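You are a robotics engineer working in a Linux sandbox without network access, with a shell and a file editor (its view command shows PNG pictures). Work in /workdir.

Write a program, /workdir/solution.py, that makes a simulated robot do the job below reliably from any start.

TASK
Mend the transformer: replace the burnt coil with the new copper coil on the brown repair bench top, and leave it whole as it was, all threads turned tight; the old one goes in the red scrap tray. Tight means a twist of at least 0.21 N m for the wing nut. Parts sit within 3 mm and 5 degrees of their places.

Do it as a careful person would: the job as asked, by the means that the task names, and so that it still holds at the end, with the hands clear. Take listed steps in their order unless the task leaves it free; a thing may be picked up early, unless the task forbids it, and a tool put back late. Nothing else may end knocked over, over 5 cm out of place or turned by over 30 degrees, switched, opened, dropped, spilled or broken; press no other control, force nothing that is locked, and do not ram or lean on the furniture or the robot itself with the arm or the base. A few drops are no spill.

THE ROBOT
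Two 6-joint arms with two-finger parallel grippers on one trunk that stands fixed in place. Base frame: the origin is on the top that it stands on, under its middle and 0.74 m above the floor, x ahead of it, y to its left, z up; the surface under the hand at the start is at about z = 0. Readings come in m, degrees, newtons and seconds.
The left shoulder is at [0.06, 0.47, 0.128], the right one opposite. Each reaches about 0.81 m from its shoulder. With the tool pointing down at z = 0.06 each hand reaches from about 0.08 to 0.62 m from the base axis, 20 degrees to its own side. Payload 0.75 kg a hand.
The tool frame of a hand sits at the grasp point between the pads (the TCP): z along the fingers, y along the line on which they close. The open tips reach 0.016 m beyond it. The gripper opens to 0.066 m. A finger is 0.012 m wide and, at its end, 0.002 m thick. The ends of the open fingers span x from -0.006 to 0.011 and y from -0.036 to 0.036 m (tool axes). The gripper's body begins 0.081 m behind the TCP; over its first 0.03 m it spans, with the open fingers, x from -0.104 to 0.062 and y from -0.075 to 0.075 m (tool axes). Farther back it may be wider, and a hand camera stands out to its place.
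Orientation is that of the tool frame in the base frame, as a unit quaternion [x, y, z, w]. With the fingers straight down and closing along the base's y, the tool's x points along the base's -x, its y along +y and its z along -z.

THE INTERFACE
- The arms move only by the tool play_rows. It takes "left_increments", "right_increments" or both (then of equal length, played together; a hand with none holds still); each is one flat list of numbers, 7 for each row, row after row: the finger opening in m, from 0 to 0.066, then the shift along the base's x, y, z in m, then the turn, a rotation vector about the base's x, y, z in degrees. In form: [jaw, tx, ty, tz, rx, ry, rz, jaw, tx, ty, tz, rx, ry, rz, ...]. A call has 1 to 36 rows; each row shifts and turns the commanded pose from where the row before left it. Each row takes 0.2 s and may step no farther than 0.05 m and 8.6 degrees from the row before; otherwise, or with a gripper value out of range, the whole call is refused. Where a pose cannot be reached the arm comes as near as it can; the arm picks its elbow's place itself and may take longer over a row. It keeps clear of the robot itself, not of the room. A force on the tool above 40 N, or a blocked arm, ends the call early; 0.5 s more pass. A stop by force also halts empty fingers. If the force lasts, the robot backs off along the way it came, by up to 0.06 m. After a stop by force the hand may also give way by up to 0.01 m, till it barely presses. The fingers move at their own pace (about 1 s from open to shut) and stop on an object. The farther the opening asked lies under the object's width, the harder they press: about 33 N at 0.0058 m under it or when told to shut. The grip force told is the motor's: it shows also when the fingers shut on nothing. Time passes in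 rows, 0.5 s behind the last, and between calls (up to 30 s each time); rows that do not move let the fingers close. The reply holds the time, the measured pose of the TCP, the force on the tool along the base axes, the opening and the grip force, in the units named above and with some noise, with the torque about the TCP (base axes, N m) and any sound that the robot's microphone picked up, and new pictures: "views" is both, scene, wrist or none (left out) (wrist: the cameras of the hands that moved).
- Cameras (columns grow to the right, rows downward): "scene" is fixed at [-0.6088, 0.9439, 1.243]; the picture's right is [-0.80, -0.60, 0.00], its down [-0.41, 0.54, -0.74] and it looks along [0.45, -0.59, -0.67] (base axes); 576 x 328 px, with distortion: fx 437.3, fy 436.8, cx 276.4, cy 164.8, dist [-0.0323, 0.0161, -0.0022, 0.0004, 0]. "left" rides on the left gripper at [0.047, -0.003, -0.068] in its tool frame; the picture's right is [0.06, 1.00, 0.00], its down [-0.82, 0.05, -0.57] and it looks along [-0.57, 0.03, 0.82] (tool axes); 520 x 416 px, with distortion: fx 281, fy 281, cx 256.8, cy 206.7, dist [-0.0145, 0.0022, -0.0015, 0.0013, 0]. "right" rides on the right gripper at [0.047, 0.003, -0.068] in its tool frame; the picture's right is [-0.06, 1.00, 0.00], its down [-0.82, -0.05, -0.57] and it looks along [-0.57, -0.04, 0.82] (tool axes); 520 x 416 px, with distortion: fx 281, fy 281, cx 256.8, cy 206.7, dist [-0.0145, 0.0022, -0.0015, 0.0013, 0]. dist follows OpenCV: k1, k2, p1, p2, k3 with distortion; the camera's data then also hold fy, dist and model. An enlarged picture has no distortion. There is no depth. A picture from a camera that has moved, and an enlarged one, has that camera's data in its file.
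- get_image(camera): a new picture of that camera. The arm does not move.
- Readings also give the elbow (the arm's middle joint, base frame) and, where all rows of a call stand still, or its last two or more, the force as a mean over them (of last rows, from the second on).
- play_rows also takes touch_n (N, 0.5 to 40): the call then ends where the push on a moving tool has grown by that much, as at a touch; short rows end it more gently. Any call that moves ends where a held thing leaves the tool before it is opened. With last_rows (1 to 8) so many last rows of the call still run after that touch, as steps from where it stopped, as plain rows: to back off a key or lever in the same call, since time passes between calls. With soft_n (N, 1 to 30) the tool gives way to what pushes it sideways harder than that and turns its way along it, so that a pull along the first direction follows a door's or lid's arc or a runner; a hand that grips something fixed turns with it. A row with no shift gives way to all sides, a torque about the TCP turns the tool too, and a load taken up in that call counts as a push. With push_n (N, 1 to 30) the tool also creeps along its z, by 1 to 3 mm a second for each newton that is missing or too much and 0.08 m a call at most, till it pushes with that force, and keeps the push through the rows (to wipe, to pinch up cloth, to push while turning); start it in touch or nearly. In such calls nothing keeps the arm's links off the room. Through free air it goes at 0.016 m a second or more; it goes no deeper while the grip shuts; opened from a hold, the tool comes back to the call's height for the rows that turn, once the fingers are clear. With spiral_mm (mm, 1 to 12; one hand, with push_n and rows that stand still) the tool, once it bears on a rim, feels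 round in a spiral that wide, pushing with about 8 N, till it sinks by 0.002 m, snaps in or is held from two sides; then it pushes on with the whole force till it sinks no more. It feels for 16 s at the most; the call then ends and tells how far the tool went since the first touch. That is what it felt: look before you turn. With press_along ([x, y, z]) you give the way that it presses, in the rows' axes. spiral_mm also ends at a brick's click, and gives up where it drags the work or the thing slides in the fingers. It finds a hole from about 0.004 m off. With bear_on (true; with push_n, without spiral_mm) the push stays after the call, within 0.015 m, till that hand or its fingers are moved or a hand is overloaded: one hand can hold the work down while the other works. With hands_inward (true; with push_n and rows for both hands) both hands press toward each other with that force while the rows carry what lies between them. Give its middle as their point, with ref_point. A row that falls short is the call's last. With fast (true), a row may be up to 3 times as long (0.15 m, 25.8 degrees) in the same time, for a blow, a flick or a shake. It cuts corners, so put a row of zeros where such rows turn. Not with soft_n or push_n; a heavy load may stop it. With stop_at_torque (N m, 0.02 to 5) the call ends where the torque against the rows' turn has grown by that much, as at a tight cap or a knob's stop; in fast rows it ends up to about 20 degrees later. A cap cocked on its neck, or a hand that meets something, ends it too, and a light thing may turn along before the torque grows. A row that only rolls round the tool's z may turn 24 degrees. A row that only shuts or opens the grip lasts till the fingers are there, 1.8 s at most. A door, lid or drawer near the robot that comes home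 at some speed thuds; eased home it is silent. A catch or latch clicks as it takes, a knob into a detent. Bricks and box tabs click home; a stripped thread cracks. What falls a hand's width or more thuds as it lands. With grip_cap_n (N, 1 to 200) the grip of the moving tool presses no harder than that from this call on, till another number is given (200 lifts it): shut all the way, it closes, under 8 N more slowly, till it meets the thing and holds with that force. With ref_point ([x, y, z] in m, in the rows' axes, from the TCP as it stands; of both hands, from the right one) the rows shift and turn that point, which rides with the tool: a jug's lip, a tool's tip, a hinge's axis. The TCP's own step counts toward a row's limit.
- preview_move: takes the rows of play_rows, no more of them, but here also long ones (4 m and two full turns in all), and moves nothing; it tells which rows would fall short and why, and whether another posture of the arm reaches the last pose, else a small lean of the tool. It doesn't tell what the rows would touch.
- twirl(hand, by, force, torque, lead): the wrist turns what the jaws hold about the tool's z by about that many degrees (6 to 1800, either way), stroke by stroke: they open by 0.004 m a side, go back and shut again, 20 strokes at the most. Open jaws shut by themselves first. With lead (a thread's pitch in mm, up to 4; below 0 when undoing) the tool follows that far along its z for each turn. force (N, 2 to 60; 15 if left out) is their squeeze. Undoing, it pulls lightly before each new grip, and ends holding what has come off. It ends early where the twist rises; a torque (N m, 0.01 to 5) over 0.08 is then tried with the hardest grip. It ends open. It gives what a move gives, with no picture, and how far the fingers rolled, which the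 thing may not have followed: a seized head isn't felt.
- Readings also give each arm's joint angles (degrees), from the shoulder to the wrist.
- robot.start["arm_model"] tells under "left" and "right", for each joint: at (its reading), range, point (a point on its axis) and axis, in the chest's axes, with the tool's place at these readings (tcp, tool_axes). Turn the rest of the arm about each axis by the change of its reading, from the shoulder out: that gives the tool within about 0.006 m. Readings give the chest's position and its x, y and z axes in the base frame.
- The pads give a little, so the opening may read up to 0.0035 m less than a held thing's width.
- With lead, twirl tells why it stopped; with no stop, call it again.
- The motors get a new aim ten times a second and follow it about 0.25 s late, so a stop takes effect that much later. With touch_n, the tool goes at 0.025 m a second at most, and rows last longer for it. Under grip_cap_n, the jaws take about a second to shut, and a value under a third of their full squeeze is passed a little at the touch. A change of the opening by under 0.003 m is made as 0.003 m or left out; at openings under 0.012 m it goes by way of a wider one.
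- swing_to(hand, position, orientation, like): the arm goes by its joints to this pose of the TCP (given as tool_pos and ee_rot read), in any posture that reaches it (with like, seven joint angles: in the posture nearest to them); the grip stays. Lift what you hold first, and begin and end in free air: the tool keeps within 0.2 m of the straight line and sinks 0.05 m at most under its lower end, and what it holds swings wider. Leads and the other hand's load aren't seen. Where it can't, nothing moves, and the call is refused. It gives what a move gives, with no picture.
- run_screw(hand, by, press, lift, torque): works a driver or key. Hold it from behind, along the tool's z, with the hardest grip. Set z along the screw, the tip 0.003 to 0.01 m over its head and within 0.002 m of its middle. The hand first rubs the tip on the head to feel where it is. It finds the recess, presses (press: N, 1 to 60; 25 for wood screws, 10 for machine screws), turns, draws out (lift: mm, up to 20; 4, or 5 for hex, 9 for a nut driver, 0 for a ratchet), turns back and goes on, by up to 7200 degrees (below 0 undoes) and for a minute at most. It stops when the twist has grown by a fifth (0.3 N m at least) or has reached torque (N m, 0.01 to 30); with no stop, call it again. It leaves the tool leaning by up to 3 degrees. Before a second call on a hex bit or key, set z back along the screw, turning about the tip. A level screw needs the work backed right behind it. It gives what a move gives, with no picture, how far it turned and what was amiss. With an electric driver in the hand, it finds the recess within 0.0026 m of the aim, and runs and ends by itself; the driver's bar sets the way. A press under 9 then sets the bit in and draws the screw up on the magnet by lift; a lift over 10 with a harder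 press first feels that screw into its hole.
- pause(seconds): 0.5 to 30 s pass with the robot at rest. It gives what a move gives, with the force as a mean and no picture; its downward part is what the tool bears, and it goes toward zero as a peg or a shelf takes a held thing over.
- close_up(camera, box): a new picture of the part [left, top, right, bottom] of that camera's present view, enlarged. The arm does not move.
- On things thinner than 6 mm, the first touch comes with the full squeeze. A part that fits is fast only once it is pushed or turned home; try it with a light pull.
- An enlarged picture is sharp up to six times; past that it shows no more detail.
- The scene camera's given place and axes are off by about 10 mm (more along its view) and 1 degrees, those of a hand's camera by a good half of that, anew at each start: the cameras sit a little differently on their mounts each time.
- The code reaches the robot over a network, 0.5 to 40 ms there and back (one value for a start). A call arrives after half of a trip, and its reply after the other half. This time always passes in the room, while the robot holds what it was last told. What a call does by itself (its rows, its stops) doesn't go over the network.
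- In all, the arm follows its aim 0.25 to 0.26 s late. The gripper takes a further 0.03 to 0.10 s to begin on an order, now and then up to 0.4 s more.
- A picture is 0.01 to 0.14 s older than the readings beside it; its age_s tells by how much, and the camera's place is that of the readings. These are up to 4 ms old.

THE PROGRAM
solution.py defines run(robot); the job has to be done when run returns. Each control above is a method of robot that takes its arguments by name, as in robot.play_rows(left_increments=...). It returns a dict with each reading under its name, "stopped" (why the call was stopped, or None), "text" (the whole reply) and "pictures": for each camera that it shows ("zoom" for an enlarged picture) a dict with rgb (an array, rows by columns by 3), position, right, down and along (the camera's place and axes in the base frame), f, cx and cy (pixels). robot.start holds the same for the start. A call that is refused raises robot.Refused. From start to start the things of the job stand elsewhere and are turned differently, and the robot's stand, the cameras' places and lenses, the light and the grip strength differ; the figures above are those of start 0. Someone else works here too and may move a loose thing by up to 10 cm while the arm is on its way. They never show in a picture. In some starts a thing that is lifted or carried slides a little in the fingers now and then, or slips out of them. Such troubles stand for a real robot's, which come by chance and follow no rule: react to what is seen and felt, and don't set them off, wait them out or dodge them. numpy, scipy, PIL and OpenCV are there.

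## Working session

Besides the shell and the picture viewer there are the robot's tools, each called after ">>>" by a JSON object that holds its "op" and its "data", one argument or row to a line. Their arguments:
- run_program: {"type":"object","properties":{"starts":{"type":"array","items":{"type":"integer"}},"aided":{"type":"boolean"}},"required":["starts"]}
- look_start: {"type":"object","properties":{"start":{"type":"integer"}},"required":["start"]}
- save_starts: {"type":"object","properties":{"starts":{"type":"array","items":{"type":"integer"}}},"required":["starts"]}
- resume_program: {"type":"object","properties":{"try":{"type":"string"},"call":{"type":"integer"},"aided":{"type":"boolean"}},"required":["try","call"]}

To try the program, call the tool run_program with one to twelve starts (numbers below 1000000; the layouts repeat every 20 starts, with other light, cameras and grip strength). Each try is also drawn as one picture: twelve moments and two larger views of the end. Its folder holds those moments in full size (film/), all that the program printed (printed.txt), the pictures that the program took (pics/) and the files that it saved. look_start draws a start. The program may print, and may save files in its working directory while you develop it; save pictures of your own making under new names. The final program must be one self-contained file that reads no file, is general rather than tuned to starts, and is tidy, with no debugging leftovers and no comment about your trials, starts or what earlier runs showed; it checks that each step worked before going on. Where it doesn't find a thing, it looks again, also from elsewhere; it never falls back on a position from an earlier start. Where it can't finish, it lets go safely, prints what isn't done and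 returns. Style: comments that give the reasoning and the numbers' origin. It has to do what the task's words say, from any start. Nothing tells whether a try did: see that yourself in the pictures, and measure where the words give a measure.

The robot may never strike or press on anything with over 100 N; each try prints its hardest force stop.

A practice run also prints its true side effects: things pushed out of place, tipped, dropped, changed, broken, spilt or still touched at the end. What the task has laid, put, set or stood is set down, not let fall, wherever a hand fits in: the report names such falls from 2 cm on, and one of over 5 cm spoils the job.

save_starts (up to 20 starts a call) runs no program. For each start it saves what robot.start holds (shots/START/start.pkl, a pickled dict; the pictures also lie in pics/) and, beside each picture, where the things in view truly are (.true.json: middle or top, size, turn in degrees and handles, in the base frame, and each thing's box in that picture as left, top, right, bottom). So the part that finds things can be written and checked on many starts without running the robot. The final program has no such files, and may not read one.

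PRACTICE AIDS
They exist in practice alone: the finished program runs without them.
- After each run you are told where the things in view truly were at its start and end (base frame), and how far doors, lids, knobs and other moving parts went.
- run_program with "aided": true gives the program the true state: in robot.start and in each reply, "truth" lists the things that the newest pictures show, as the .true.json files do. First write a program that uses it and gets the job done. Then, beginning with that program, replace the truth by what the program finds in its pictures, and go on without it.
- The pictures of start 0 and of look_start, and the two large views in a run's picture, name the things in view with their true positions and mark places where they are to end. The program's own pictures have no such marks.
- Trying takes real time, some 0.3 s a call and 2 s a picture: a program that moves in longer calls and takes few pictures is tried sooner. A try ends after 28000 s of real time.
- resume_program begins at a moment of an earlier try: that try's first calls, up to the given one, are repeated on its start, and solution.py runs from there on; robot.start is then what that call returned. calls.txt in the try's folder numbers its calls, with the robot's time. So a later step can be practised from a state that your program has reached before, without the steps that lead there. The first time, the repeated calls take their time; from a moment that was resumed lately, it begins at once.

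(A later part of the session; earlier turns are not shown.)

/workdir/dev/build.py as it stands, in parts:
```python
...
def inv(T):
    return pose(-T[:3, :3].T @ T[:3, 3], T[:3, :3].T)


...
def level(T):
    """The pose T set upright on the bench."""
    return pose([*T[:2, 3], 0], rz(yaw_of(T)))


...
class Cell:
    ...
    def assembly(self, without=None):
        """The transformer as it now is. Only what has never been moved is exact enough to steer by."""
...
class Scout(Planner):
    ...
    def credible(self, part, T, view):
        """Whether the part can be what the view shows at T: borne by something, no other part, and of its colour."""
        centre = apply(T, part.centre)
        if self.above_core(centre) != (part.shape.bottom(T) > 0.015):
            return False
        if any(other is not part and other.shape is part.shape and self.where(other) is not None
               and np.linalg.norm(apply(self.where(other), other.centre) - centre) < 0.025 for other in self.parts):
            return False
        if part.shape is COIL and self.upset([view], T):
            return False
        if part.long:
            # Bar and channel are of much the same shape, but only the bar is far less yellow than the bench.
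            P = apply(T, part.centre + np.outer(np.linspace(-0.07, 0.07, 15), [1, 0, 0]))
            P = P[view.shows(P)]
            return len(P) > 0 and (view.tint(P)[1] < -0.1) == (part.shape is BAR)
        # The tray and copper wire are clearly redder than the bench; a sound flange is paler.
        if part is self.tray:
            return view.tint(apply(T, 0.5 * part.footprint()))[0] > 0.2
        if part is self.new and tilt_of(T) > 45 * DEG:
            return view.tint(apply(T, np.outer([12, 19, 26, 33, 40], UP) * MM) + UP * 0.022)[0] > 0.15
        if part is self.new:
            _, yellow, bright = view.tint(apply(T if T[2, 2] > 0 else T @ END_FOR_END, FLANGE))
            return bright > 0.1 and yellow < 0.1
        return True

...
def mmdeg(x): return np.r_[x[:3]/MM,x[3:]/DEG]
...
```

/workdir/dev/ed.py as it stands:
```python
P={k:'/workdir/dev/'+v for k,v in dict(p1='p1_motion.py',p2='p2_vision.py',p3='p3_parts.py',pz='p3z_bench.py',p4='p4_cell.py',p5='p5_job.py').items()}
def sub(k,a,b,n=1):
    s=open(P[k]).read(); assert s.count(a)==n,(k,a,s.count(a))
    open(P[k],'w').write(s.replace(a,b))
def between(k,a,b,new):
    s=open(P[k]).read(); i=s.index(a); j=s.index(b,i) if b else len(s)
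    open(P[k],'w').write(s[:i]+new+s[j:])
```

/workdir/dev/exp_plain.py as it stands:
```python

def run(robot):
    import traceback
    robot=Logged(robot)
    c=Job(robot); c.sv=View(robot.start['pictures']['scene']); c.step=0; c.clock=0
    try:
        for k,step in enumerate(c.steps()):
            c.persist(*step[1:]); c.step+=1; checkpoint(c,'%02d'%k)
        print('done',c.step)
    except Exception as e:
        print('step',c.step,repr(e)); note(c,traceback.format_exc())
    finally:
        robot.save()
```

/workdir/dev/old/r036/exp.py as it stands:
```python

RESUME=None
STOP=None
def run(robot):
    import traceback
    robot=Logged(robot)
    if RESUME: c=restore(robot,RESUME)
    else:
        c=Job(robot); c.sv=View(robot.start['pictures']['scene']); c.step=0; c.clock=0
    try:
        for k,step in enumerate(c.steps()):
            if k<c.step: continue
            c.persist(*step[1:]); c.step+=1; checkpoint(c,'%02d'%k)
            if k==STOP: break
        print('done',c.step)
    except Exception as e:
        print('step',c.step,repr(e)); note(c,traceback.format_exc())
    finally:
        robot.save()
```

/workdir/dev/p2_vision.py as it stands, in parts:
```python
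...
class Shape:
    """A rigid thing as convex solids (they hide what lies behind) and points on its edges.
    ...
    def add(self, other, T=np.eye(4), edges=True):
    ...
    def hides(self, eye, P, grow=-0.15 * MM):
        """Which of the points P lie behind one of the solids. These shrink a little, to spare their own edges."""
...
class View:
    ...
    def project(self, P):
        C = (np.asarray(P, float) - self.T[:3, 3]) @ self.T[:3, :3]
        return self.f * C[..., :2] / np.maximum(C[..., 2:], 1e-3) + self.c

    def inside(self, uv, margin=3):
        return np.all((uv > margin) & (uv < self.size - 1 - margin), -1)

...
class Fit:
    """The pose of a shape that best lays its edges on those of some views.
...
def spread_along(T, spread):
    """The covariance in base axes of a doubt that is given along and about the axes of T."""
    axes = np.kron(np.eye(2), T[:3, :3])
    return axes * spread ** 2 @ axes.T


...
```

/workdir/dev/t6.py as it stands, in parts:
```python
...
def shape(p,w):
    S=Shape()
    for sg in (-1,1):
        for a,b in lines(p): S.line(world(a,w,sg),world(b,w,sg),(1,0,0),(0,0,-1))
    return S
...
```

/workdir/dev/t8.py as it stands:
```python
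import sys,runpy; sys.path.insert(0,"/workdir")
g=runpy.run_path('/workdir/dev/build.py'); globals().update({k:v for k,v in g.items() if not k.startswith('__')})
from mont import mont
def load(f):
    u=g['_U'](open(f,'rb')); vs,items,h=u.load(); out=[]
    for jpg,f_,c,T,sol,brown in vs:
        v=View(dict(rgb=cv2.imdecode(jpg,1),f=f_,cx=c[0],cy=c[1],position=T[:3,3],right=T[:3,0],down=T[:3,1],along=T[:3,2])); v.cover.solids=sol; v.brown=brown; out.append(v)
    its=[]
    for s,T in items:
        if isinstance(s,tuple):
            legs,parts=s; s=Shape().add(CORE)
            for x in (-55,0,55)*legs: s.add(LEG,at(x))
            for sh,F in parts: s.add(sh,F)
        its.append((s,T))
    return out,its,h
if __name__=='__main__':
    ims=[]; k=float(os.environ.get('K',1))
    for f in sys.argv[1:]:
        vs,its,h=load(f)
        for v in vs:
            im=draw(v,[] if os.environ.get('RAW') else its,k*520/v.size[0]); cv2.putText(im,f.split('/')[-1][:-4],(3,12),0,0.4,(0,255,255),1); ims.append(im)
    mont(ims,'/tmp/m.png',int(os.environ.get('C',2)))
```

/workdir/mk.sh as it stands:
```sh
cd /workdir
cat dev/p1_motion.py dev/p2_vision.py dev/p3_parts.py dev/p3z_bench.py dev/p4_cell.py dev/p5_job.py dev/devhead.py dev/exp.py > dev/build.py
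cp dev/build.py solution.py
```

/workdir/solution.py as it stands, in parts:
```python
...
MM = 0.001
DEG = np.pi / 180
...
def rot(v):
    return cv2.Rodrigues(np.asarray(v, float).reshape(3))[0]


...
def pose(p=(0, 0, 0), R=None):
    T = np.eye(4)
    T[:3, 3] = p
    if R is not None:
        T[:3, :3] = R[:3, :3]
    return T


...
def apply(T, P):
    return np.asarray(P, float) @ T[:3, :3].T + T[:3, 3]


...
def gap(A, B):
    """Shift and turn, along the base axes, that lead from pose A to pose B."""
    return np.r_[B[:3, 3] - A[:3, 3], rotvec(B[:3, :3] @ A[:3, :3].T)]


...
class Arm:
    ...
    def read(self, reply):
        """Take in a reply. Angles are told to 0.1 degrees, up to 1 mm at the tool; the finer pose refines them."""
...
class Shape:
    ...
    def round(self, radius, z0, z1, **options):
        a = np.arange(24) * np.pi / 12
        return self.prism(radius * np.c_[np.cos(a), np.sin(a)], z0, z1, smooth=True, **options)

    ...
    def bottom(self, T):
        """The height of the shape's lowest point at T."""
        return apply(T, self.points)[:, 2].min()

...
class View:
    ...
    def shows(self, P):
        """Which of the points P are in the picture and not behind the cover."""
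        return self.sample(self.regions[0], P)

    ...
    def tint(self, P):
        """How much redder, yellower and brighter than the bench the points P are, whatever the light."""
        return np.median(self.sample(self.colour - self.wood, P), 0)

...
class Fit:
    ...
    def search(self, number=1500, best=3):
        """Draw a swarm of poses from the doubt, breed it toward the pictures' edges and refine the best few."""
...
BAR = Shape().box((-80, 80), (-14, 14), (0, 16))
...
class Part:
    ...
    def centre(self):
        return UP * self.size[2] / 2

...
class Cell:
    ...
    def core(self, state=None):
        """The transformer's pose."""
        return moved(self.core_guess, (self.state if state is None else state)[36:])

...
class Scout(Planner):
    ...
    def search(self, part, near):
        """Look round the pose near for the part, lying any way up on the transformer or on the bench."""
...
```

```bash
cd /workdir; for r in 033_start18 033_start4 036_start17 036_start6 042_start21 046_start10 047_start4 047_start9 051_start124 056_start17; do echo "== $r: $(tail -1 runs/$r/printed.txt | cut -c1-80)"; grep -v "dip from\| fly \|core 0\|spot \|perched" runs/$r/notes.txt | grep -B2 -A4 "held thing left" | grep -v "GRIP\|ENDED\|^--" | cut -c1-150; done
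```

```text
== 033_start18: step 6 Failed('the burnt coil is nowhere to be seen')
[344 667]    see burnt coil 0.81 n1182 (1) [-0.27  0.53  0.27 -0.18 -0.09  0.18] off seat [-0.02 -0.01  0.06  0.05  0.08  0.05]
[350 677] gripped burnt coil 4 0.0515 29.7 [-0.2   0.14  0.88  0.17  0.03 -0.08]
[352 681] lifted stopped in row 15 (left hand): the held thing left the tool; the commanded pose is now the measured one [ 0.83 -2.33 78.74 -1.79 -0.6
[352 681] MISHAP Slipped scrap ['']
[388 789] LOCATED burnt coil [ 225.98  -21.24    0.     -0.     -0.   -178.48] was [210.39 -94.14 103.7   -0.89  -1.67 -89.6 ]
[388 789] plan burnt coil 6.5 left twist 73 lean -5 [6.5, 35.6]
== 033_start4: done 16
[416 698]    see laminated bar 0.84 n485 (1) [ 0.14  0.19  0.57  0.02 -0.03  0.09]
[421 706] gripped laminated bar 3 0.0278 26.7 [ 0.37 -0.7  -0.61  0.05 -0.58 -0.02]
[423 708] lifted stopped in row 6 (right hand): the held thing left the tool; the commanded pose is now the measured one [-2.87  3.37 38.77  0.91  0.8
[423 708] MISHAP Slipped install ['']
[426 712] LOCATED laminated bar [-227.45 -218.75    0.      0.      0.    -66.5 ] was [-229.97 -215.41   36.8     0.64    1.41  -66.  ]
[426 712] plan laminated bar 4.1 right twist -25 lean 0 [157.7, 4.1]
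== 036_start17: done 16
[408 638]    see laminated bar 0.86 n472 (1) [-0.04  0.09  0.65 -0.36 -0.05  0.04]
[412 644] gripped laminated bar 2 0.0278 27.1 [-0.15 -0.08 -0.39 -0.01 -0.4  -0.31]
[414 647] lifted stopped in row 7 (right hand): the held thing left the tool; the commanded pose is now the measured one [-1.5   4.6  36.51  1.04  0.6
[414 647] MISHAP Slipped install ['']
[421 661] LOCATED laminated bar False [ -28.57 -183.6    -5.      3.02    2.63  -72.76] was [ -26.75 -184.78   15.88    1.14    1.36  -73.12]
[421 661] plan laminated bar 4.2 right twist -0 lean 0 [81.5, 4.2]
== 036_start6: done 16
[346 556]    see burnt coil 0.77 n1178 (1) [-0.04  0.07  0.04  0.09  0.01  0.  ] off seat [-0.29  0.13 -0.01  0.16  0.38  0.06]
[349 561] gripped burnt coil 1 0.0515 28.9 [ 0.07  0.26 -0.61  0.4   0.08  0.02]
[351 565] lifted stopped in row 6 (left hand): the held thing left the tool; the commanded pose is now the measured one [ 0.84 -2.12 41.44 -0.75 -0.35
[351 565] MISHAP Slipped scrap ['']
[358 580] LOCATED burnt coil True [153.6   14.65  25.66   2.17   2.76 -90.06] was [153.92  11.17  52.81   0.08  -0.71 -90.27]
[358 580] plan burnt coil 0.0 left twist -12 lean 0 [0.0, 91.1]
== 042_start21: done 16
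[388 560]    see burnt coil 0.76 n898 (1) [ 0.03 -0.04 -0.03 -0.12 -0.08  0.08] off seat [ 0.23  0.06 -0.29  0.04 -0.19  0.07]
[391 565] gripped burnt coil None 0.0515 26.9 [ 0.02 -0.59 -0.88 -0.17  0.2   0.04]
[393 568] MISHAP Missing scrap ['burnt coil']
[402 583] LOCATED burnt coil True [258.89  13.19  26.25  -0.26  -0.54 -89.72] was [259.04  10.32  69.57  -0.67  -1.17 -89.41]
[403 583] plan burnt coil #0 0.2 left  twist -23 tilt 6 lean 5 across -0 others [0.2, 137.8, -1.0, -1.0]
== 046_start10: step 9 Failed('too many mishaps')
[490 784]    see new coil 0.78 n1441 (1) [-0.36 -0.55  0.05 -0.07  0.04  0.  ]
[493 789] gripped new coil None 0.0515 27.0 [-0.3  -0.33 -1.04 -0.21 -0.09  0.13]
[495 793] MISHAP Missing install ['new coil']
[504 807] LOCATED new coil False [157.88 -35.42  24.68   3.89  -5.52  88.31] was [157.27 -37.36  60.64   0.65  -0.89  88.28]
[505 807] plan new coil #0 0.0 right  twist 11 tilt 6 lean 0 across -0 others [1.5, 0.0, 17.1, 16.0]
[765 1321]    load 0.33 n441 [-0.08 -4.88 -9.26 -0.25  0.58  4.22] in hand [-8.27  0.53 -4.49 -3.19 -3.39 -0.42]
[765 1321]    free? 0 26 65
[768 1326] MISHAP Missing install ['clamp channel']
[777 1341] LOCATED clamp channel False [ -30.16 -269.5    -5.95   -0.42   -0.79  -74.34] was [ -26.93 -179.15   88.38    0.58    0.5   -72.72]
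[778 1341] plan clamp channel #0 13.8 right  twist -8 tilt 1 lean 0 across 180 others [154.9, 13.8, 78.2, 21.1]
== 047_start4: done 5
[757 940] lifted None [-0.27 -0.02 31.19  0.06  0.02  0.09] F [ 1.4 -0.7 -2.6]
[759 940]    load 0.72 n553 [ 0.04 -0.14 -0.35  0.24 -0.   -0.19] in hand [ 0.43 -0.09  1.37  0.15 -0.21  0.19]
[762 944] MISHAP Missing install ['clamp channel']
[771 956] LOCATED clamp channel False [-126.71 -213.95   -1.03   -0.76    1.8   -55.47] was [-133.6  -215.67   94.23    0.6     1.03  -52.72]
[772 956] plan clamp channel #0 0.8 right  twist -1 tilt 2 lean 0 across 180 others [114.2, 0.8, 71.8, 16.5]
== 047_start9: done 5
[486 664]    load 0.82 n555 [ 0.02 -0.12 -0.88  0.47  0.21 -0.13] in hand [-0.19  0.06 -0.49 -0.21  0.61  0.13]
[487 664] parking clamp channel #0 [ 317.74 -360.6     0.     -0.     -0.   -132.13]
[491 668] MISHAP Missing lay_aside ['clamp channel']
[500 682] LOCATED clamp channel True [109.49 -89.55  87.79   0.44  -0.4  -90.16] was [110.59 -86.24 174.76   1.22   0.43 -89.78]
[501 682] plan clamp channel #0 1.7 right  twist 7 tilt 1 lean 0 across 180 others [13.2, 1.7, -1.0, -1.0]
[743 957]    load 0.77 n557 [-0.11  0.38 -0.03  0.05 -0.15 -0.04] in hand [-0.76 -0.14 -0.58  0.15  0.27  0.04]
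[744 957] parking clamp channel #0 [ 317.74 -360.6     0.     -0.     -0.   -132.04]
[748 961] MISHAP Missing lay_aside ['clamp channel']
[757 976] LOCATED clamp channel True [110.14 -88.34  87.46   0.67  -0.52 -90.1 ] was [110.54 -84.26 168.67   1.01  -0.   -89.82]
[758 976] plan clamp channel #0 1.8 right  twist 7 tilt 1 lean 0 across 180 others [13.0, 1.8, -1.0, -1.0]
[805 1032] lifted None [ 2.15  0.21 31.59  0.1  -0.38  0.13] F [ 1.9  0.  -4.3]
[807 1032]    load 0.75 n555 [ 0.01 -0.12 -0.22  0.13 -0.05  0.07] in hand [ 0.09  0.1  -0.14 -0.05  0.02 -0.07]
[810 1040] MISHAP Missing install ['clamp channel']
[819 1056] LOCATED clamp channel False [ 271.48 -179.33    1.11    0.7    -0.83  -71.88] was [ 171.98 -202.51  291.58    0.76   -0.05  -70.33]
[820 1056] plan clamp channel #0 70.5 right  twist 54 tilt 1 lean 0 across 180 others [171.8, 70.5, 110.9, 80.0]
== 051_start124: done 16
[436 626] lifted [ 0.2   1.08 31.26  0.09 -0.14  0.04] F [ 0.9  0.4 -5.2]
[438 626]    load 0.76 n1570 [ 0.12  0.15 -0.32 -0.24  0.22 -0.06] in hand [-0.25  0.01  1.11 -0.04 -0.43  0.06]
[441 630] MISHAP Missing install ['new coil']
[450 644] LOCATED new coil False [  86.11 -224.16   24.08   35.85   88.48  -33.66] was [ 127.66 -262.29   90.1     0.02   -0.34   54.93]
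[451 644] plan new coil #0 18.2 right MAKESHIFT twist 58 tilt 34 lean 60 across 180 others [11851.6, 11525.2, 132.8, 18.2]
== 056_start17: step 9 Failed('no hand can get at the clamp channel')
[358 537]    see laminated bar 0.87 n478 (1) [ 0.01  0.16  0.27 -0.06 -0.18 -0.03] off seat [-0.78 -0.03 -0.6   0.21 -0.05 -0.01]
[361 542] gripped laminated bar None 0.0278 29.8 [-0.12 -0.18 -0.45 -0.53  0.42  0.03]
[363 545] MISHAP Missing lay_aside ['laminated bar']
[372 560] LOCATED laminated bar True [207.02 -41.71  79.29   0.17  -0.55 -91.15] was [208.25 -37.19 116.77   1.83   0.51 -90.08]
[373 560] plan laminated bar #0 2.4 right  twist 18 tilt 1 lean 0 across 180 others [6.5, 2.4, -1.0, -1.0]
```

```bash
cd /workdir; cat > /tmp/e1.py <<'EOF'
from ed import *
sub('p5','''            P = apply(T, part.centre + np.outer(np.linspace(-0.07, 0.07, 15), [1, 0, 0]))
            P = P[view.shows(P)]
            return len(P) > 0 and (view.tint(P)[1] < -0.1) == (part.shape is BAR)
''','''            P = apply(T, part.centre + np.outer(np.linspace(-0.07, 0.07, 15), [1, 0, 0]))
            P[:, 2] += centre[2] - part.shape.bottom(T)
            P = P[view.shows(P)]
            return len(P) > 0 and (view.tint(P)[1] < -0.1) == (part.shape is BAR)
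''')
EOF
cd dev; PYTHONPATH=. python3 /tmp/e1.py; cd ..; sh mk.sh; cp dev/old/r052/solution.py solution.py;  C=3 K=0.8 python3 dev/t8.py runs/068_start2/v0727_search.pkl runs/068_start16/v0377_search.pkl runs/068_start7/v0642_search.pkl
```

```text
(no output)
```

View /tmp/m.png

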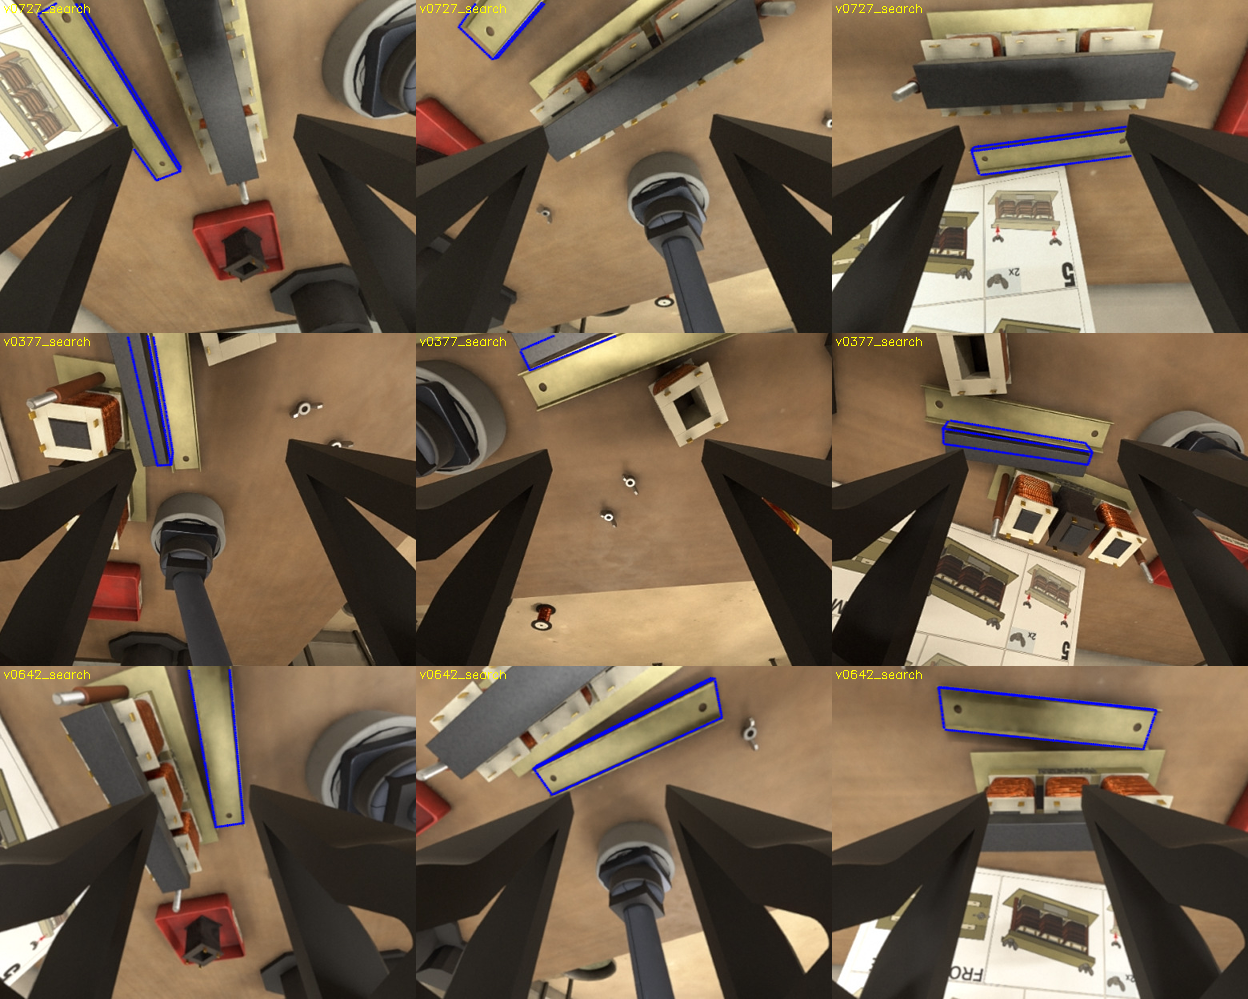

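```bash
cd /workdir; cat > dev/u2.py <<'EOF'
# offline replay of saved first searches: python3 dev/u2.py [run dirs...]
import sys,re,glob,os,gzip,time
os.environ['OMP_NUM_THREADS']=os.environ['OPENBLAS_NUM_THREADS']='1'
sys.path.insert(0,'/workdir/dev')
from t8 import *
G=g['Job'].search.__globals__
G['note']=lambda *a:None; G['keep']=lambda *a,**k:None
def cases(d):
    ck=None; L=open(d+'/notes.txt').read().split('\n'); out=[]
    for i,l in enumerate(L):
        m=re.search(r'== checkpoint (\d+)',l)
        if m: ck=d+'/ck_%s.pkl'%m.group(1)
        m=re.match(r"\[(\d+) .*MISHAP Missing \w+ \['(.+)'\]",l)
        if m and ck:
            n=int(m.group(1)); f=sorted(x for x in glob.glob(d+'/v*_search.pkl') if n<int(x.split('/v')[-1][:4])<n+22)
            loc=next((x for x in L[i:] if 'LOCATED' in x),None)
            if not f: continue
            if loc:
                a,b=[np.array(x.split(),float) for x in re.findall(r'\[([-\d\. e+]+)\]',loc)[1:3]]
                first=int(loc[1:].split()[0])==int(f[0].split('/v')[-1][:4])
            else: a=b=None; first=False
            out.append((ck,m.group(2),f[0],a if first else None,b))
    return out
def setup(case):
    ck,name,f,a,b=case
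    u=g['_U'](gzip.open(ck,'rb')); u.robot=None; c=u.load()
    part=next(p for p in c.parts if p.name==name)
    near=c.core()@part.seat if b is None else pose(b[:3]*MM,rot(b[3:]*DEG))
    part.T=part.fitted=None
    return c,part,near,load(f)[0]
def one(case):
    try:
        c,part,near,vs=setup(case); a=case[3]
        c.circle=lambda p,pl:(vs,vs); t=time.process_time()
        T=c.search(part,near)[0]
        if T is None: s='NONE'
        else:
            s='z %.0f up %.2f'%(part.shape.bottom(T)/MM,T[2,2])
            if a is not None:
                A=pose(a[:3]*MM,rot(a[3:]*DEG)); d=np.linalg.norm(apply(A,part.centre)-apply(T,part.centre))/MM; e=np.arccos(np.clip(A[:3,2]@T[:3,2],-1,1))/DEG
                s=('same ' if d<5 and e<12 else 'DIFF %.0f mm %.0f deg '%(d,e))+s
            else: s='NEW '+s+' off seat %s'%mmdeg(gap(c.core()@part.seat,T))[:3].round()
        return '%s %s: %s (%.0fs)'%(case[2][5:-11],part.name,s,time.process_time()-t)
    except Exception as e: return '%s ERR %r'%(case[2],e)
if __name__=='__main__':
    from multiprocessing import Pool
    C=[x for d in sys.argv[1:] for x in cases(d)]
    with Pool(os.cpu_count()) as p:
        for s in p.imap(one,C): print(s,flush=True)
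EOF
nproc; cp dev/exp_plain.py dev/exp.py; sh mk.sh; cp dev/old/r052/solution.py solution.py; time python3 dev/u2.py runs/056_* runs/068_start{2,5,7,9,12,16} runs/051_start124 2>&1 | cut -c1-110
```

```text
2
056_start1/v0342 clamp channel: NONE (15s)
056_start1/v0407 laminated bar: same z -8 up 1.00 (12s)
056_start1/v0435 burnt coil: NONE (25s)
056_start1/v0536 burnt coil: same z -2 up -0.00 (3s)
056_start11/v0345 clamp channel: DIFF 123 mm 153 deg z -5 up 0.26 (18s)
056_start14/v0353 clamp channel: same z -4 up 1.00 (4s)
056_start14/v0383 laminated bar: same z -6 up 1.00 (12s)
056_start14/v0413 burnt coil: NONE (10s)
056_start17/v0350 clamp channel: same z -10 up 1.00 (13s)
056_start17/v0372 laminated bar: DIFF 12 mm 0 deg z 78 up 1.00 (9s)
056_start17/v0408 laminated bar: same z -8 up 1.00 (2s)
056_start17/v0440 burnt coil: same z 58 up 0.82 (1s)
056_start17/v0537 new coil: same z 25 up 1.00 (1s)
056_start17/v0564 laminated bar: same z 83 up 1.00 (1s)
056_start6/v0343 clamp channel: DIFF 5 mm 17 deg z -8 up 0.98 (12s)
056_start6/v0373 laminated bar: NONE (17s)
056_start6/v0401 burnt coil: same z 79 up 0.00 (8s)
056_start6/v0529 new coil: same z 24 up 1.00 (1s)
056_start6/v0556 laminated bar: same z -7 up -0.02 (11s)
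056_start8/v0355 clamp channel: same z 78 up 0.35 (1s)
068_start2/v0354 clamp channel: same z -3 up 0.98 (12s)
068_start2/v0383 laminated bar: same z -9 up 1.00 (2s)
068_start2/v0415 burnt coil: same z 58 up 0.82 (1s)
068_start2/v0548 new coil: same z 0 up 1.00 (3s)
068_start2/v0613 laminated bar: same z 83 up 1.00 (1s)
068_start2/v0727 clamp channel: same z -3 up 1.00 (21s)
068_start5/v0328 clamp channel: NONE (14s)
068_start5/v0395 clamp channel: DIFF 6 mm 0 deg z 87 up 1.00 (8s)
068_start5/v0436 clamp channel: NONE (13s)
068_start7/v0344 clamp channel: same z -7 up 0.98 (11s)
068_start7/v0377 laminated bar: same z -9 up 1.00 (2s)
068_start7/v0410 burnt coil: same z 57 up 0.82 (1s)
068_start7/v0506 new coil: DIFF 6 mm 8 deg z 1 up 1.00 (6s)
068_start7/v0569 laminated bar: same z 1 up 1.00 (12s)
068_start7/v0642 clamp channel: same z -9 up 1.00 (13s)
068_start7/v0667 clamp channel: same z -9 up 1.00 (14s)
068_start7/v0693 clamp channel: same z -9 up 1.00 (12s)
068_start7/v0719 clamp channel: same z -9 up 1.00 (13s)
068_start7/v0746 clamp channel: same z -9 up 1.00 (12s)
068_start7/v0774 clamp channel: same z -7 up 1.00 (14s)
068_start7/v0798 clamp channel: same z -9 up 1.00 (12s)
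068_start7/v0828 clamp channel: same z -11 up 1.00 (12s)
068_start7/v0851 clamp channel: same z -7 up 1.00 (12s)
068_start7/v0873 clamp channel: same z -7 up 1.00 (12s)
068_start7/v0896 clamp channel: same z -7 up 1.00 (12s)
068_start9/v0345 clamp channel: NEW z 57 up 0.31 off seat [ 13.   1. -10.] (7s)
068_start12/v0334 clamp channel: NONE (15s)
068_start16/v0347 clamp channel: DIFF 9 mm 10 deg z -8 up 1.00 (13s)
068_start16/v0377 laminated bar: same z -6 up 0.10 (18s)
068_start16/v0407 burnt coil: same z 25 up 1.00 (0s)
068_start16/v0467 new coil: same z 0 up 1.00 (4s)
051_start124/v0450 new coil: same z -2 up -0.06 (20s)
real	4m17.224s
user	8m14.417s
sys	0m3.540s
```

```bash
cd /workdir; cat > /tmp/u3.py <<'EOF'
import sys; sys.path.insert(0,'/workdir/dev')
from u2 import *
for d in ['068_start5','068_start12','068_start9','068_start1','056_start1','056_start11']:
    case=cases('runs/'+d)[0]
    c,part,near,vs=setup(case)
    for view in vs: view.cover = Shape().add(view.cover).add(c.assembly(), c.core(), edges=False)
    spread = np.r_[9 * MM, 9 * MM, 8 * MM, 13 * DEG, 4 * DEG, 6 * DEG]
    T=c.core()@part.seat
    fit=Fit(part.shape, vs, T, spread_along(level(near), spread), apply(T, part.centre)).search()
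    P = apply(fit.T, part.centre + np.outer(np.linspace(-0.07, 0.07, 15), [1, 0, 0])); P[:,2]+=0.0055
    print(d,'%.2f n%d'%(fit.match,fit.count),mmdeg(gap(part.seat,inv(c.core())@fit.T)).round(1),[c.credible(part,fit.T,v) for v in vs],[(int(v.shows(P).sum()),v.tint(P).round(2).tolist()) for v in vs])
EOF
python3 /tmp/u3.py; sed -n '/^class View/,/^class Fit/p' dev/p2_vision.py
```

```text
068_start5 0.69 n1258 [-1.3  0.1 -0.6  1.3  0.1  0.2] [False, False, False] [(0, [-0.14000000059604645, 0.05000000074505806, 0.2199999988079071]), (0, [-0.12999999523162842, 0.10999999940395355, -0.09000000357627869]), (0, [-0.12999999523162842, 0.05999999865889549, 0.15000000596046448])]
068_start12 0.71 n1213 [ 0.4  0.9 -0.6 -0.4  0.2  0.1] [False, False, False] [(0, [-0.15000000596046448, 0.05000000074505806, 0.23999999463558197]), (0, [-0.15000000596046448, 0.09000000357627869, 0.03999999910593033]), (0, [-0.15000000596046448, 0.029999999329447746, 0.36000001430511475])]
068_start9 0.73 n1146 [-0.3 -0.2  0.1  0.3  0.3  0. ] [False, False, False] [(0, [-0.15000000596046448, 0.05000000074505806, 0.12999999523162842]), (0, [-0.11999999731779099, 0.10000000149011612, -0.18000000715255737]), (0, [-0.14000000059604645, 0.11999999731779099, -0.20999999344348907])]
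068_start1 0.70 n1159 [ 0.2  0.5 -0.2  0.   0.1  0. ] [False, False, False] [(0, [-0.1599999964237213, 0.07000000029802322, 0.20999999344348907]), (0, [-0.15000000596046448, 0.10000000149011612, 0.10000000149011612]), (0, [-0.15000000596046448, 0.03999999910593033, 0.20000000298023224])]
056_start1 0.70 n1168 [ 0.7  0.6 -0.4  0.   0.   0.2] [False, False, False] [(0, [-0.1599999964237213, 0.07999999821186066, 0.1899999976158142]), (0, [-0.15000000596046448, 0.10000000149011612, 0.10999999940395355]), (0, [-0.15000000596046448, 0.03999999910593033, 0.18000000715255737])]
056_start11 0.68 n1104 [-0.1  0.5 -1.   0.2 -0.2  0.1] [False, False, False] [(0, [-0.1599999964237213, 0.05999999865889549, 0.3199999928474426]), (0, [-0.15000000596046448, 0.09000000357627869, 0.019999999552965164]), (0, [-0.14000000059604645, 0.12999999523162842, -0.09000000357627869])]
class View:
    """A picture without distortion, the pose T of its camera, and a cover of things known to hide parts of it."""

    def __init__(self, picture):
        self.f, self.c = picture['f'], np.array([picture['cx'], picture['cy']])
        rgb = np.ascontiguousarray(picture['rgb'], np.uint8)
        if picture.get('dist') is not None:
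            K = np.array([[self.f, 0, self.c[0]], [0, picture.get('fy', self.f), self.c[1]], [0, 0, 1]])
            square = np.array([[self.f, 0, self.c[0]], [0, self.f, self.c[1]], [0, 0, 1]])
            maps = cv2.initUndistortRectifyMap(K, np.array(picture['dist'], float), None, square,
                                               rgb.shape[1::-1], cv2.CV_32FC1)
            rgb = cv2.remap(rgb, *maps, cv2.INTER_CUBIC, borderMode=cv2.BORDER_REPLICATE)
        self.rgb = rgb
        self.size = np.array(rgb.shape[1::-1])
        axes = np.array([picture['right'], picture['down'], picture['along']], float).T
        self.T = pose(picture['position'], Rot.from_matrix(axes).as_matrix())
        self.cover = Shape()
        # The redness of brown wood, and its doubt until the camera's colour cast is known.
        self.brown = 0.21, 0.1

    def project(self, P):
        C = (np.asarray(P, float) - self.T[:3, 3]) @ self.T[:3, :3]
        return self.f * C[..., :2] / np.maximum(C[..., 2:], 1e-3) + self.c

    def inside(self, uv, margin=3):
        return np.all((uv > margin) & (uv < self.size - 1 - margin), -1)

    def on_bench(self, uv):
        """Where the rays through these pixels meet the level of the bench."""
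        uv = np.asarray(uv, float)
        rays = np.concatenate([(uv - self.c) / self.f, np.ones(uv.shape[:-1] + (1,))], -1) @ self.T[:3, :3].T
        return self.T[:3, 3] - rays * (self.T[2, 3] / np.minimum(rays[..., 2:], -1e-3))

    def sample(self, image, P):
        """The values of an image of this view's size at the points P; zero outside it."""
        uv = self.project(P)
        inside = self.inside(uv, 0) & ((P - self.T[:3, 3]) @ self.T[:3, 2] > 0.02)
        pixel = np.where(inside[..., None], np.round(uv), 0).astype(int)
        return (image[pixel[..., 1], pixel[..., 0]].T * inside.T).T

    def shows(self, P):
        """Which of the points P are in the picture and not behind the cover."""
        return self.sample(self.regions[0], P)

    @recent
    def vivid(self):
        """The picture for finding edges. Olive steel on brown wood differs in hue alone, so hue counts double."""
        smooth = cv2.GaussianBlur(self.rgb.astype(np.float32), (0, 0), 0.7)
        return np.maximum(2 * smooth - smooth.mean(2, keepdims=True), 0)

    @recent
    def colour(self):
        """Log ratios of red to green and of green to blue, which shade hardly alters, and log brightness."""
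        r, g, b = np.log(cv2.GaussianBlur(self.rgb.astype(np.float32), (0, 0), 1.4) + 2).transpose(2, 0, 1)
        return np.dstack([r - g, g - b, g])

    @cached_property
    def regions(self):
        """Masks of the pixels that the cover leaves free, and of those that look at the top round the robot."""
        coarse = self.size // 4
        P = self.on_bench(np.stack(np.meshgrid(*[4 * np.arange(n) + 1.5 for n in coarse]), -1).reshape(-1, 2))
        free = ~self.cover.hides(self.T[:3, 3], P, grow=2 * MM)
        top = free & (np.abs(P[:, 0] - 0.1) < 0.27) & (np.abs(P[:, 1]) < 0.5)
        masks = [np.uint8(mask.reshape(coarse[::-1])) for mask in (free, top)]
        return [cv2.resize(mask, tuple(self.size), interpolation=cv2.INTER_NEAREST) > 0 for mask in masks]

    @cached_property
    def wood(self):
        """The colour of the bench in this picture; a plain brown if too little of it shows."""
        redness, doubt = self.brown
        samples = self.colour[self.regions[1] & (np.abs(self.colour[..., 0] - redness) < doubt)]
        return np.median(samples, 0) if len(samples) > 2000 else np.array([redness, 0.27, 4.9])

    @cached_property
    def bare(self):
        """The pixels that show bare bench: large patches of its hue, in light or in shade."""
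        free, top = self.regions
        off = self.colour - self.wood
        like = (np.abs(off[..., 0]) < 0.05) & (np.abs(off[..., 1]) < 0.12) & (np.abs(off[..., 2] + 0.1) < 0.5)
        labels = ndimage.label(ndimage.binary_opening(free & (cv2.medianBlur(np.uint8(like), 5) > 0), iterations=2))[0]
        return (labels > 0) & (np.bincount(labels[top], minlength=labels.max() + 1)[labels] > 1000)

    def tint(self, P):
        """How much redder, yellower and brighter than the bench the points P are, whatever the light."""
        return np.median(self.sample(self.colour - self.wood, P), 0)

    def cluttered(self, P):
        """Which of the points P show something else than the bench or the cover, and which show the bench."""
        return self.sample(self.regions[0] & ~self.bare, P), self.sample(self.bare, P)

    @recent
    def distance_maps(self):
        """For each of 12 directions, the distance (quarter pixels) to the nearest edge that runs that way."""
        image = np.log(cv2.GaussianBlur(self.vivid, (0, 0), 0.7) + 25)
        gx, gy = cv2.Sobel(image, -1, 1, 0) / 8, cv2.Sobel(image, -1, 0, 1) / 8
        pick = np.argmax(gx ** 2 + gy ** 2, 2)[..., None]
        gx, gy = (np.take_along_axis(g, pick, 2)[..., 0] for g in (gx, gy))
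        # An edge takes a change of 3 % a pixel somewhere and 1.2 % all along, which is above the grain.
        edge = cv2.Canny((gx * 4000).astype(np.int16), (gy * 4000).astype(np.int16),
                         0.012 * 4000, 0.03 * 4000, L2gradient=True) > 0
        angle = np.arctan2(gy, gx)
        others = (np.uint8(~edge | (np.abs(wrap(angle - k * np.pi / 12, np.pi)) > 14 * DEG)) for k in range(12))
        return np.array([np.uint8(4 * np.minimum(cv2.distanceTransform(other, cv2.DIST_L2, 3), 63) + 0.5)
                         for other in others])

    def edge_cost(self, P, D, cut):
        """How far (0 to 1, at cut pixels) edge points P that run along D lie from the picture's edges."""
        uv, normal = self.normals(P, D)
        bins = np.round(np.arctan2(normal[..., 1], normal[..., 0]) * 12 / np.pi).astype(int) % 12
        pixel = np.clip(np.round(uv), 0, self.size - 1).astype(int)
        d = np.minimum(self.distance_maps[bins, pixel[..., 1], pixel[..., 0]] / (4 * cut), 1)
        return np.where(self.inside(uv, 0), d, 0.8)

    def outline(self, shape, T, most=500, whole=False):
        """Evenly spread points, and their directions, on those edges of the shape at T that this view shows."""
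        e = shape.edges
        eye = apply(inv(T), self.T[:3, 3])
        ray = eye - e[:, :3]
        face1, face2 = np.sum(ray * e[:, 6:9], 1) > 0, np.sum(ray * e[:, 9:12], 1) > 0
        e = e[np.where(e[:, 12] > 0, face1 != face2, face1 | face2)]
        P = apply(T, e[:, :3])
        uv = self.project(P)
        wanted = (whole | self.inside(uv)) & ((P - self.T[:3, 3]) @ self.T[:3, 2] > 0.02)
        pixels = np.linalg.norm(self.project(P + e[:, 3:6] @ T[:3, :3].T * e[:, 13:]) - uv, axis=1) * wanted
        step = max(2.5, pixels.sum() / (2 * most))
        e = e[np.diff(np.floor(np.r_[0, np.cumsum(pixels)] / step)) > 0]
        e = e[~shape.hides(eye, e[:, :3])]
        if not whole:
            e = e[~self.cover.hides(self.T[:3, 3], apply(T, e[:, :3]), grow=0.3 * MM)]
        return e[:, :3], e[:, 3:6]

    def normals(self, P, D):
        """The pixels of edge points P that run along D, and the directions across the edges there."""
        uv = self.project(P)
        along = self.project(P + 0.1 * MM * D) - uv
        along /= np.linalg.norm(along, axis=-1, keepdims=True) + 1e-12
        return uv, np.stack([-along[..., 1], along[..., 0]], -1)

    def steps_across(self, uv, normal, reach):
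        """The four strongest colour steps across each edge point: offsets (pixels) and merits (0.5 at 5 % a pixel)."""
        s = np.arange(-reach - 2, reach + 3, dtype=np.float32)
        along = np.c_[normal[:, 1], -normal[:, 0]]
        profile = 0
        for t in (-1.5, 0, 1.5):
            line = ((uv + t * along)[:, None] + s[None, :, None] * normal[:, None]).astype(np.float32)
            profile = profile + cv2.remap(self.vivid, line[..., 0], line[..., 1], cv2.INTER_LINEAR,
                                          borderMode=cv2.BORDER_REPLICATE) / 3
        slope = np.linalg.norm(profile[:, 2:] - profile[:, :-2], axis=2) / 2
        left, mid, right = slope[:, :-2], slope[:, 1:-1], slope[:, 2:]
        contrast = mid / (profile[:, 2:-2].mean(2) + 40)
        merit = np.where((mid > left) & (mid >= right), contrast ** 2 / (contrast ** 2 + 0.05 ** 2), 0)
        # A parabola through three slopes places a step between the pixels.
        offset = s[2:-2] + 0.5 * (left - right) / np.minimum(left - 2 * mid + right, -1e-6)
        top = np.argsort(-merit, 1)[:, :4]
        merit = np.take_along_axis(merit, top, 1)
        return np.where(merit > 0, np.take_along_axis(offset, top, 1), 0), merit


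class Fit:
```

```bash
cd /workdir; cat > /tmp/e1.py <<'EOF'
from ed import *
sub('p5','''            P = P[view.shows(P)]
            return len(P) > 0 and (view.tint(P)[1] < -0.1) == (part.shape is BAR)
''','''            P = P[view.inside(view.project(P)) & ~view.cover.hides(view.T[:3, 3], P)]
            return len(P) > 0 and (view.tint(P)[1] < -0.1) == (part.shape is BAR)
''')
EOF
cd dev; PYTHONPATH=. python3 /tmp/e1.py; cd ..; sh mk.sh; cp dev/old/r052/solution.py solution.py; python3 /tmp/u3.py | cut -c1-100; sed -n '/^class Fit/,$p' dev/p2_vision.py
```

```text
068_start5 0.69 n1258 [-1.3  0.1 -0.6  1.3  0.1  0.2] [np.True_, np.True_, np.True_] [(0, [-0.140000
068_start12 0.71 n1213 [ 0.4  0.9 -0.6 -0.4  0.2  0.1] [np.True_, np.True_, np.True_] [(0, [-0.15000
068_start9 0.73 n1146 [-0.3 -0.2  0.1  0.3  0.3  0. ] [np.True_, np.True_, np.True_] [(0, [-0.150000
068_start1 0.70 n1159 [ 0.2  0.5 -0.2  0.   0.1  0. ] [np.True_, np.True_, np.True_] [(0, [-0.159999
056_start1 0.70 n1168 [ 0.7  0.6 -0.4  0.   0.   0.2] [np.True_, np.True_, np.True_] [(0, [-0.159999
056_start11 0.68 n1104 [-0.1  0.5 -1.   0.2 -0.2  0.1] [np.True_, np.True_, np.True_] [(0, [-0.15999
class Fit:
    """The pose of a shape that best lays its edges on those of some views.

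    The pose is the guess, shifted and turned about the pivot by six numbers x (base axes); spread
    gives the doubt about them, as standard deviations or as a covariance. The match is the share of
    the shape's outline that has a clear edge under it. Some edges are always too faint, and clutter
    gives a third or so by chance, so the limits that are set on it lie round one half.
    """

    def __init__(self, shape, views, guess, spread, pivot=None):
        self.shape, self.views, self.guess = shape, views, guess
        self.pivot = guess[:3, 3] if pivot is None else np.asarray(pivot, float)
        spread = np.asarray(spread, float)
        self.prior = np.diag(spread ** 2) if spread.ndim == 1 else spread
        self.weight = np.linalg.inv(self.prior)
        self.x = np.zeros(6)
        self.cov, self.match, self.count = self.prior, 0.0, 0

    @property
    def T(self):
        R = rot(self.x[3:])
        return pose(self.pivot + self.x[:3] - R @ self.pivot, R) @ self.guess

    def search(self, number=1500, best=3):
        """Draw a swarm of poses from the doubt, breed it toward the pictures' edges and refine the best few."""
        rng = np.random.default_rng(0)
        root = np.linalg.cholesky(self.prior)
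        sets = []
        for view in self.views:
            P, D = view.outline(self.shape, self.guess, most=220 // len(self.views))
            if len(P) > 5:
                sets.append((view, apply(self.guess, P) - self.pivot, D @ self.guess[:3, :3].T))
        if not sets:
            return self

        def turns(X):
            return Rot.from_rotvec(X[:, 3:]).as_matrix().transpose(0, 2, 1)

        def cost(X, cut):
            R = turns(X)
            total = [view.edge_cost(P @ R + (self.pivot + X[:, None, :3]), D @ R, cut) for view, P, D in sets]
            return np.hstack(total).mean(1) + 0.002 * np.sum(X @ self.weight * X, 1)

        X = np.vstack([np.zeros(6), rng.normal(size=(number, 6)) @ root.T])
        # Edges attract from as far as the swarm's members lie apart in the picture; that narrows to 3 pixels.
        view, P, _ = sets[0]
        scatter = view.project(P.mean(0) @ turns(X) + self.pivot + X[:, :3]) - view.project(P.mean(0) + self.pivot)
        cut = max(0.35 * np.median(np.linalg.norm(scatter, axis=1)), 5.0)
        for _ in range(7):
            parents = X[np.argsort(cost(X, cut))[:30]]
            mix = parents[rng.integers(30, size=(3, number // 3))]
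            X = np.vstack([parents, mix[0] + 0.5 * (mix[1] - mix[2]) * rng.uniform(0.2, 1.2, (number // 3, 1))
                           + 0.04 * rng.normal(size=(number // 3, 6)) @ root.T])
            cut = max(0.7 * cut, 3.0)
        results = []
        for x in X[np.argsort(cost(X, 3.0))[:best * 8:8]]:
            self.x = x
            self.refine()
            results.append((self.match - 0.002 * self.x @ self.weight @ self.x, len(results),
                            self.x, self.cov, self.match, self.count))
        self.x, self.cov, self.match, self.count = max(results)[2:]
        return self

    def refine(self, widths=(3.0, 1.5, 0.9)):
        """Gauss-Newton on the edge offsets; each point leans to the steps within some widths (pixels) of it."""
        for width in widths:
            rows, offsets, merits = [], [], []
            T = self.T
            for view in self.views:
                P, D = view.outline(self.shape, T)
                if len(P) == 0:
                    continue
                P = apply(T, P)
                uv, normal = view.normals(P, D @ T[:3, :3].T)
                offset, merit = view.steps_across(uv, normal, int(3 * width + 1))
                depth = (P - view.T[:3, 3]) @ view.T[:3, 2]
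                g = np.c_[normal * view.f, -np.sum(normal * (uv - view.c), 1)] / depth[:, None] @ view.T[:3, :3].T
                rows.append(np.c_[g, np.cross(P - self.pivot - self.x[:3], g)])
                offsets.append(offset)
                merits.append(merit)
            if not rows:
                self.match, self.count = 0.0, 0
                return self
            A, offset, merit = np.vstack(rows), np.vstack(offsets), np.vstack(merits)
            # Neighbouring points err alike, so all together count as some 60 at the most.
            worth = min(0.3, 60 / len(A)) / max(0.6, 0.6 * width) ** 2
            dx = np.zeros(6)
            for _ in range(8):
                like = merit * np.exp(-0.5 * ((offset - (A @ dx)[:, None]) / width) ** 2)
                share = like / (like.sum(1, keepdims=True) + 0.15)
                H = worth * (A.T * share.sum(1)) @ A + self.weight
                dx = np.linalg.solve(H, worth * A.T @ np.sum(share * offset, 1) - self.weight @ self.x)
            self.x = np.r_[self.x[:3] + dx[:3], rotvec(rot(dx[3:]) @ rot(self.x[3:]))]
            self.cov, self.count = np.linalg.inv(H), len(A)
            self.match = float(np.mean(np.max(
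                merit * np.exp(-0.5 * ((offset - (A @ dx)[:, None]) / 1.2) ** 2), 1)))
        return self


def spread_along(T, spread):
    """The covariance in base axes of a doubt that is given along and about the axes of T."""
    axes = np.kron(np.eye(2), T[:3, :3])
    return axes * spread ** 2 @ axes.T


def evidence(shape, views, T, hidden=0.0):
    """How well the views show a shape's edges just where T has them."""
    fit = Fit(shape, views, T, np.full(6, 1e-5)).refine((1.0,))
    return fit.match if fit.count >= 8 else hidden


def hunt(shape, view, rest=np.eye(4), most=4, around=None):
    """The likeliest poses of a shape that lies as rest has it, turned any way, in a circle (middle, radius)."""
    corners = apply(rest, shape.points)
    middle, reach = (corners.min(0) + corners.max(0)) / 2, np.ptp(corners[:, :2], axis=0).max() / 2
    # Steps of 4 pixels or 2 mm, along the bench and at the shape's ends as it turns.
    pixel = (view.T[2, 3] - middle[2]) / view.f
    step = max(4 * pixel, 2 * MM)
    # Farther out than the camera is high, things look too small and too slanted.
    centre, radius = around or (view.on_bench(view.size * [0.5, 0.4]), 0.75 * view.T[2, 3])
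    line = np.arange(-radius, radius, step)
    spots = np.stack(np.meshgrid(line, line, 0.0), -1).reshape(-1, 3)
    spots = spots[np.hypot(*spots.T[:2]) < radius] + [*centre[:2], 0]
    spots = spots[view.cluttered(spots + [0, 0, middle[2]])[0]]
    # Within one patch the camera sees much the same edges of it.
    patch = np.unique(np.round(spots / (20 * step)), axis=0, return_inverse=True)[1].ravel()
    found = []
    for yaw in np.linspace(0, np.pi, 2 + int(np.pi * reach / step / 1.5), endpoint=False):
        turned = pose(R=rz(yaw)) @ pose([-middle[0], -middle[1], 0]) @ rest
        for k in np.unique(patch):
            here = spots[patch == k]
            P, D = view.outline(shape, shifted(turned, here.mean(0)), most=50, whole=True)
            if len(P) > 12:
                P, D = apply(turned, P) + here[:, None], D @ turned[:3, :3].T
                cost = view.edge_cost(P, D, 1.25 * step / pixel).mean(1)
                found.append((cost.min(), shifted(turned, here[cost.argmin()])))
    best, inner = [], apply(inv(rest), middle)
    for _, T in sorted(found, key=lambda pair: pair[0]):
        if len(best) < most and all(np.linalg.norm(apply(T, inner) - apply(S, inner)) > reach / 2
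                                    or abs(wrap(yaw_of(T @ inv(S)), np.pi)) > 25 * DEG for S in best):
            best.append(T)
    return best
```

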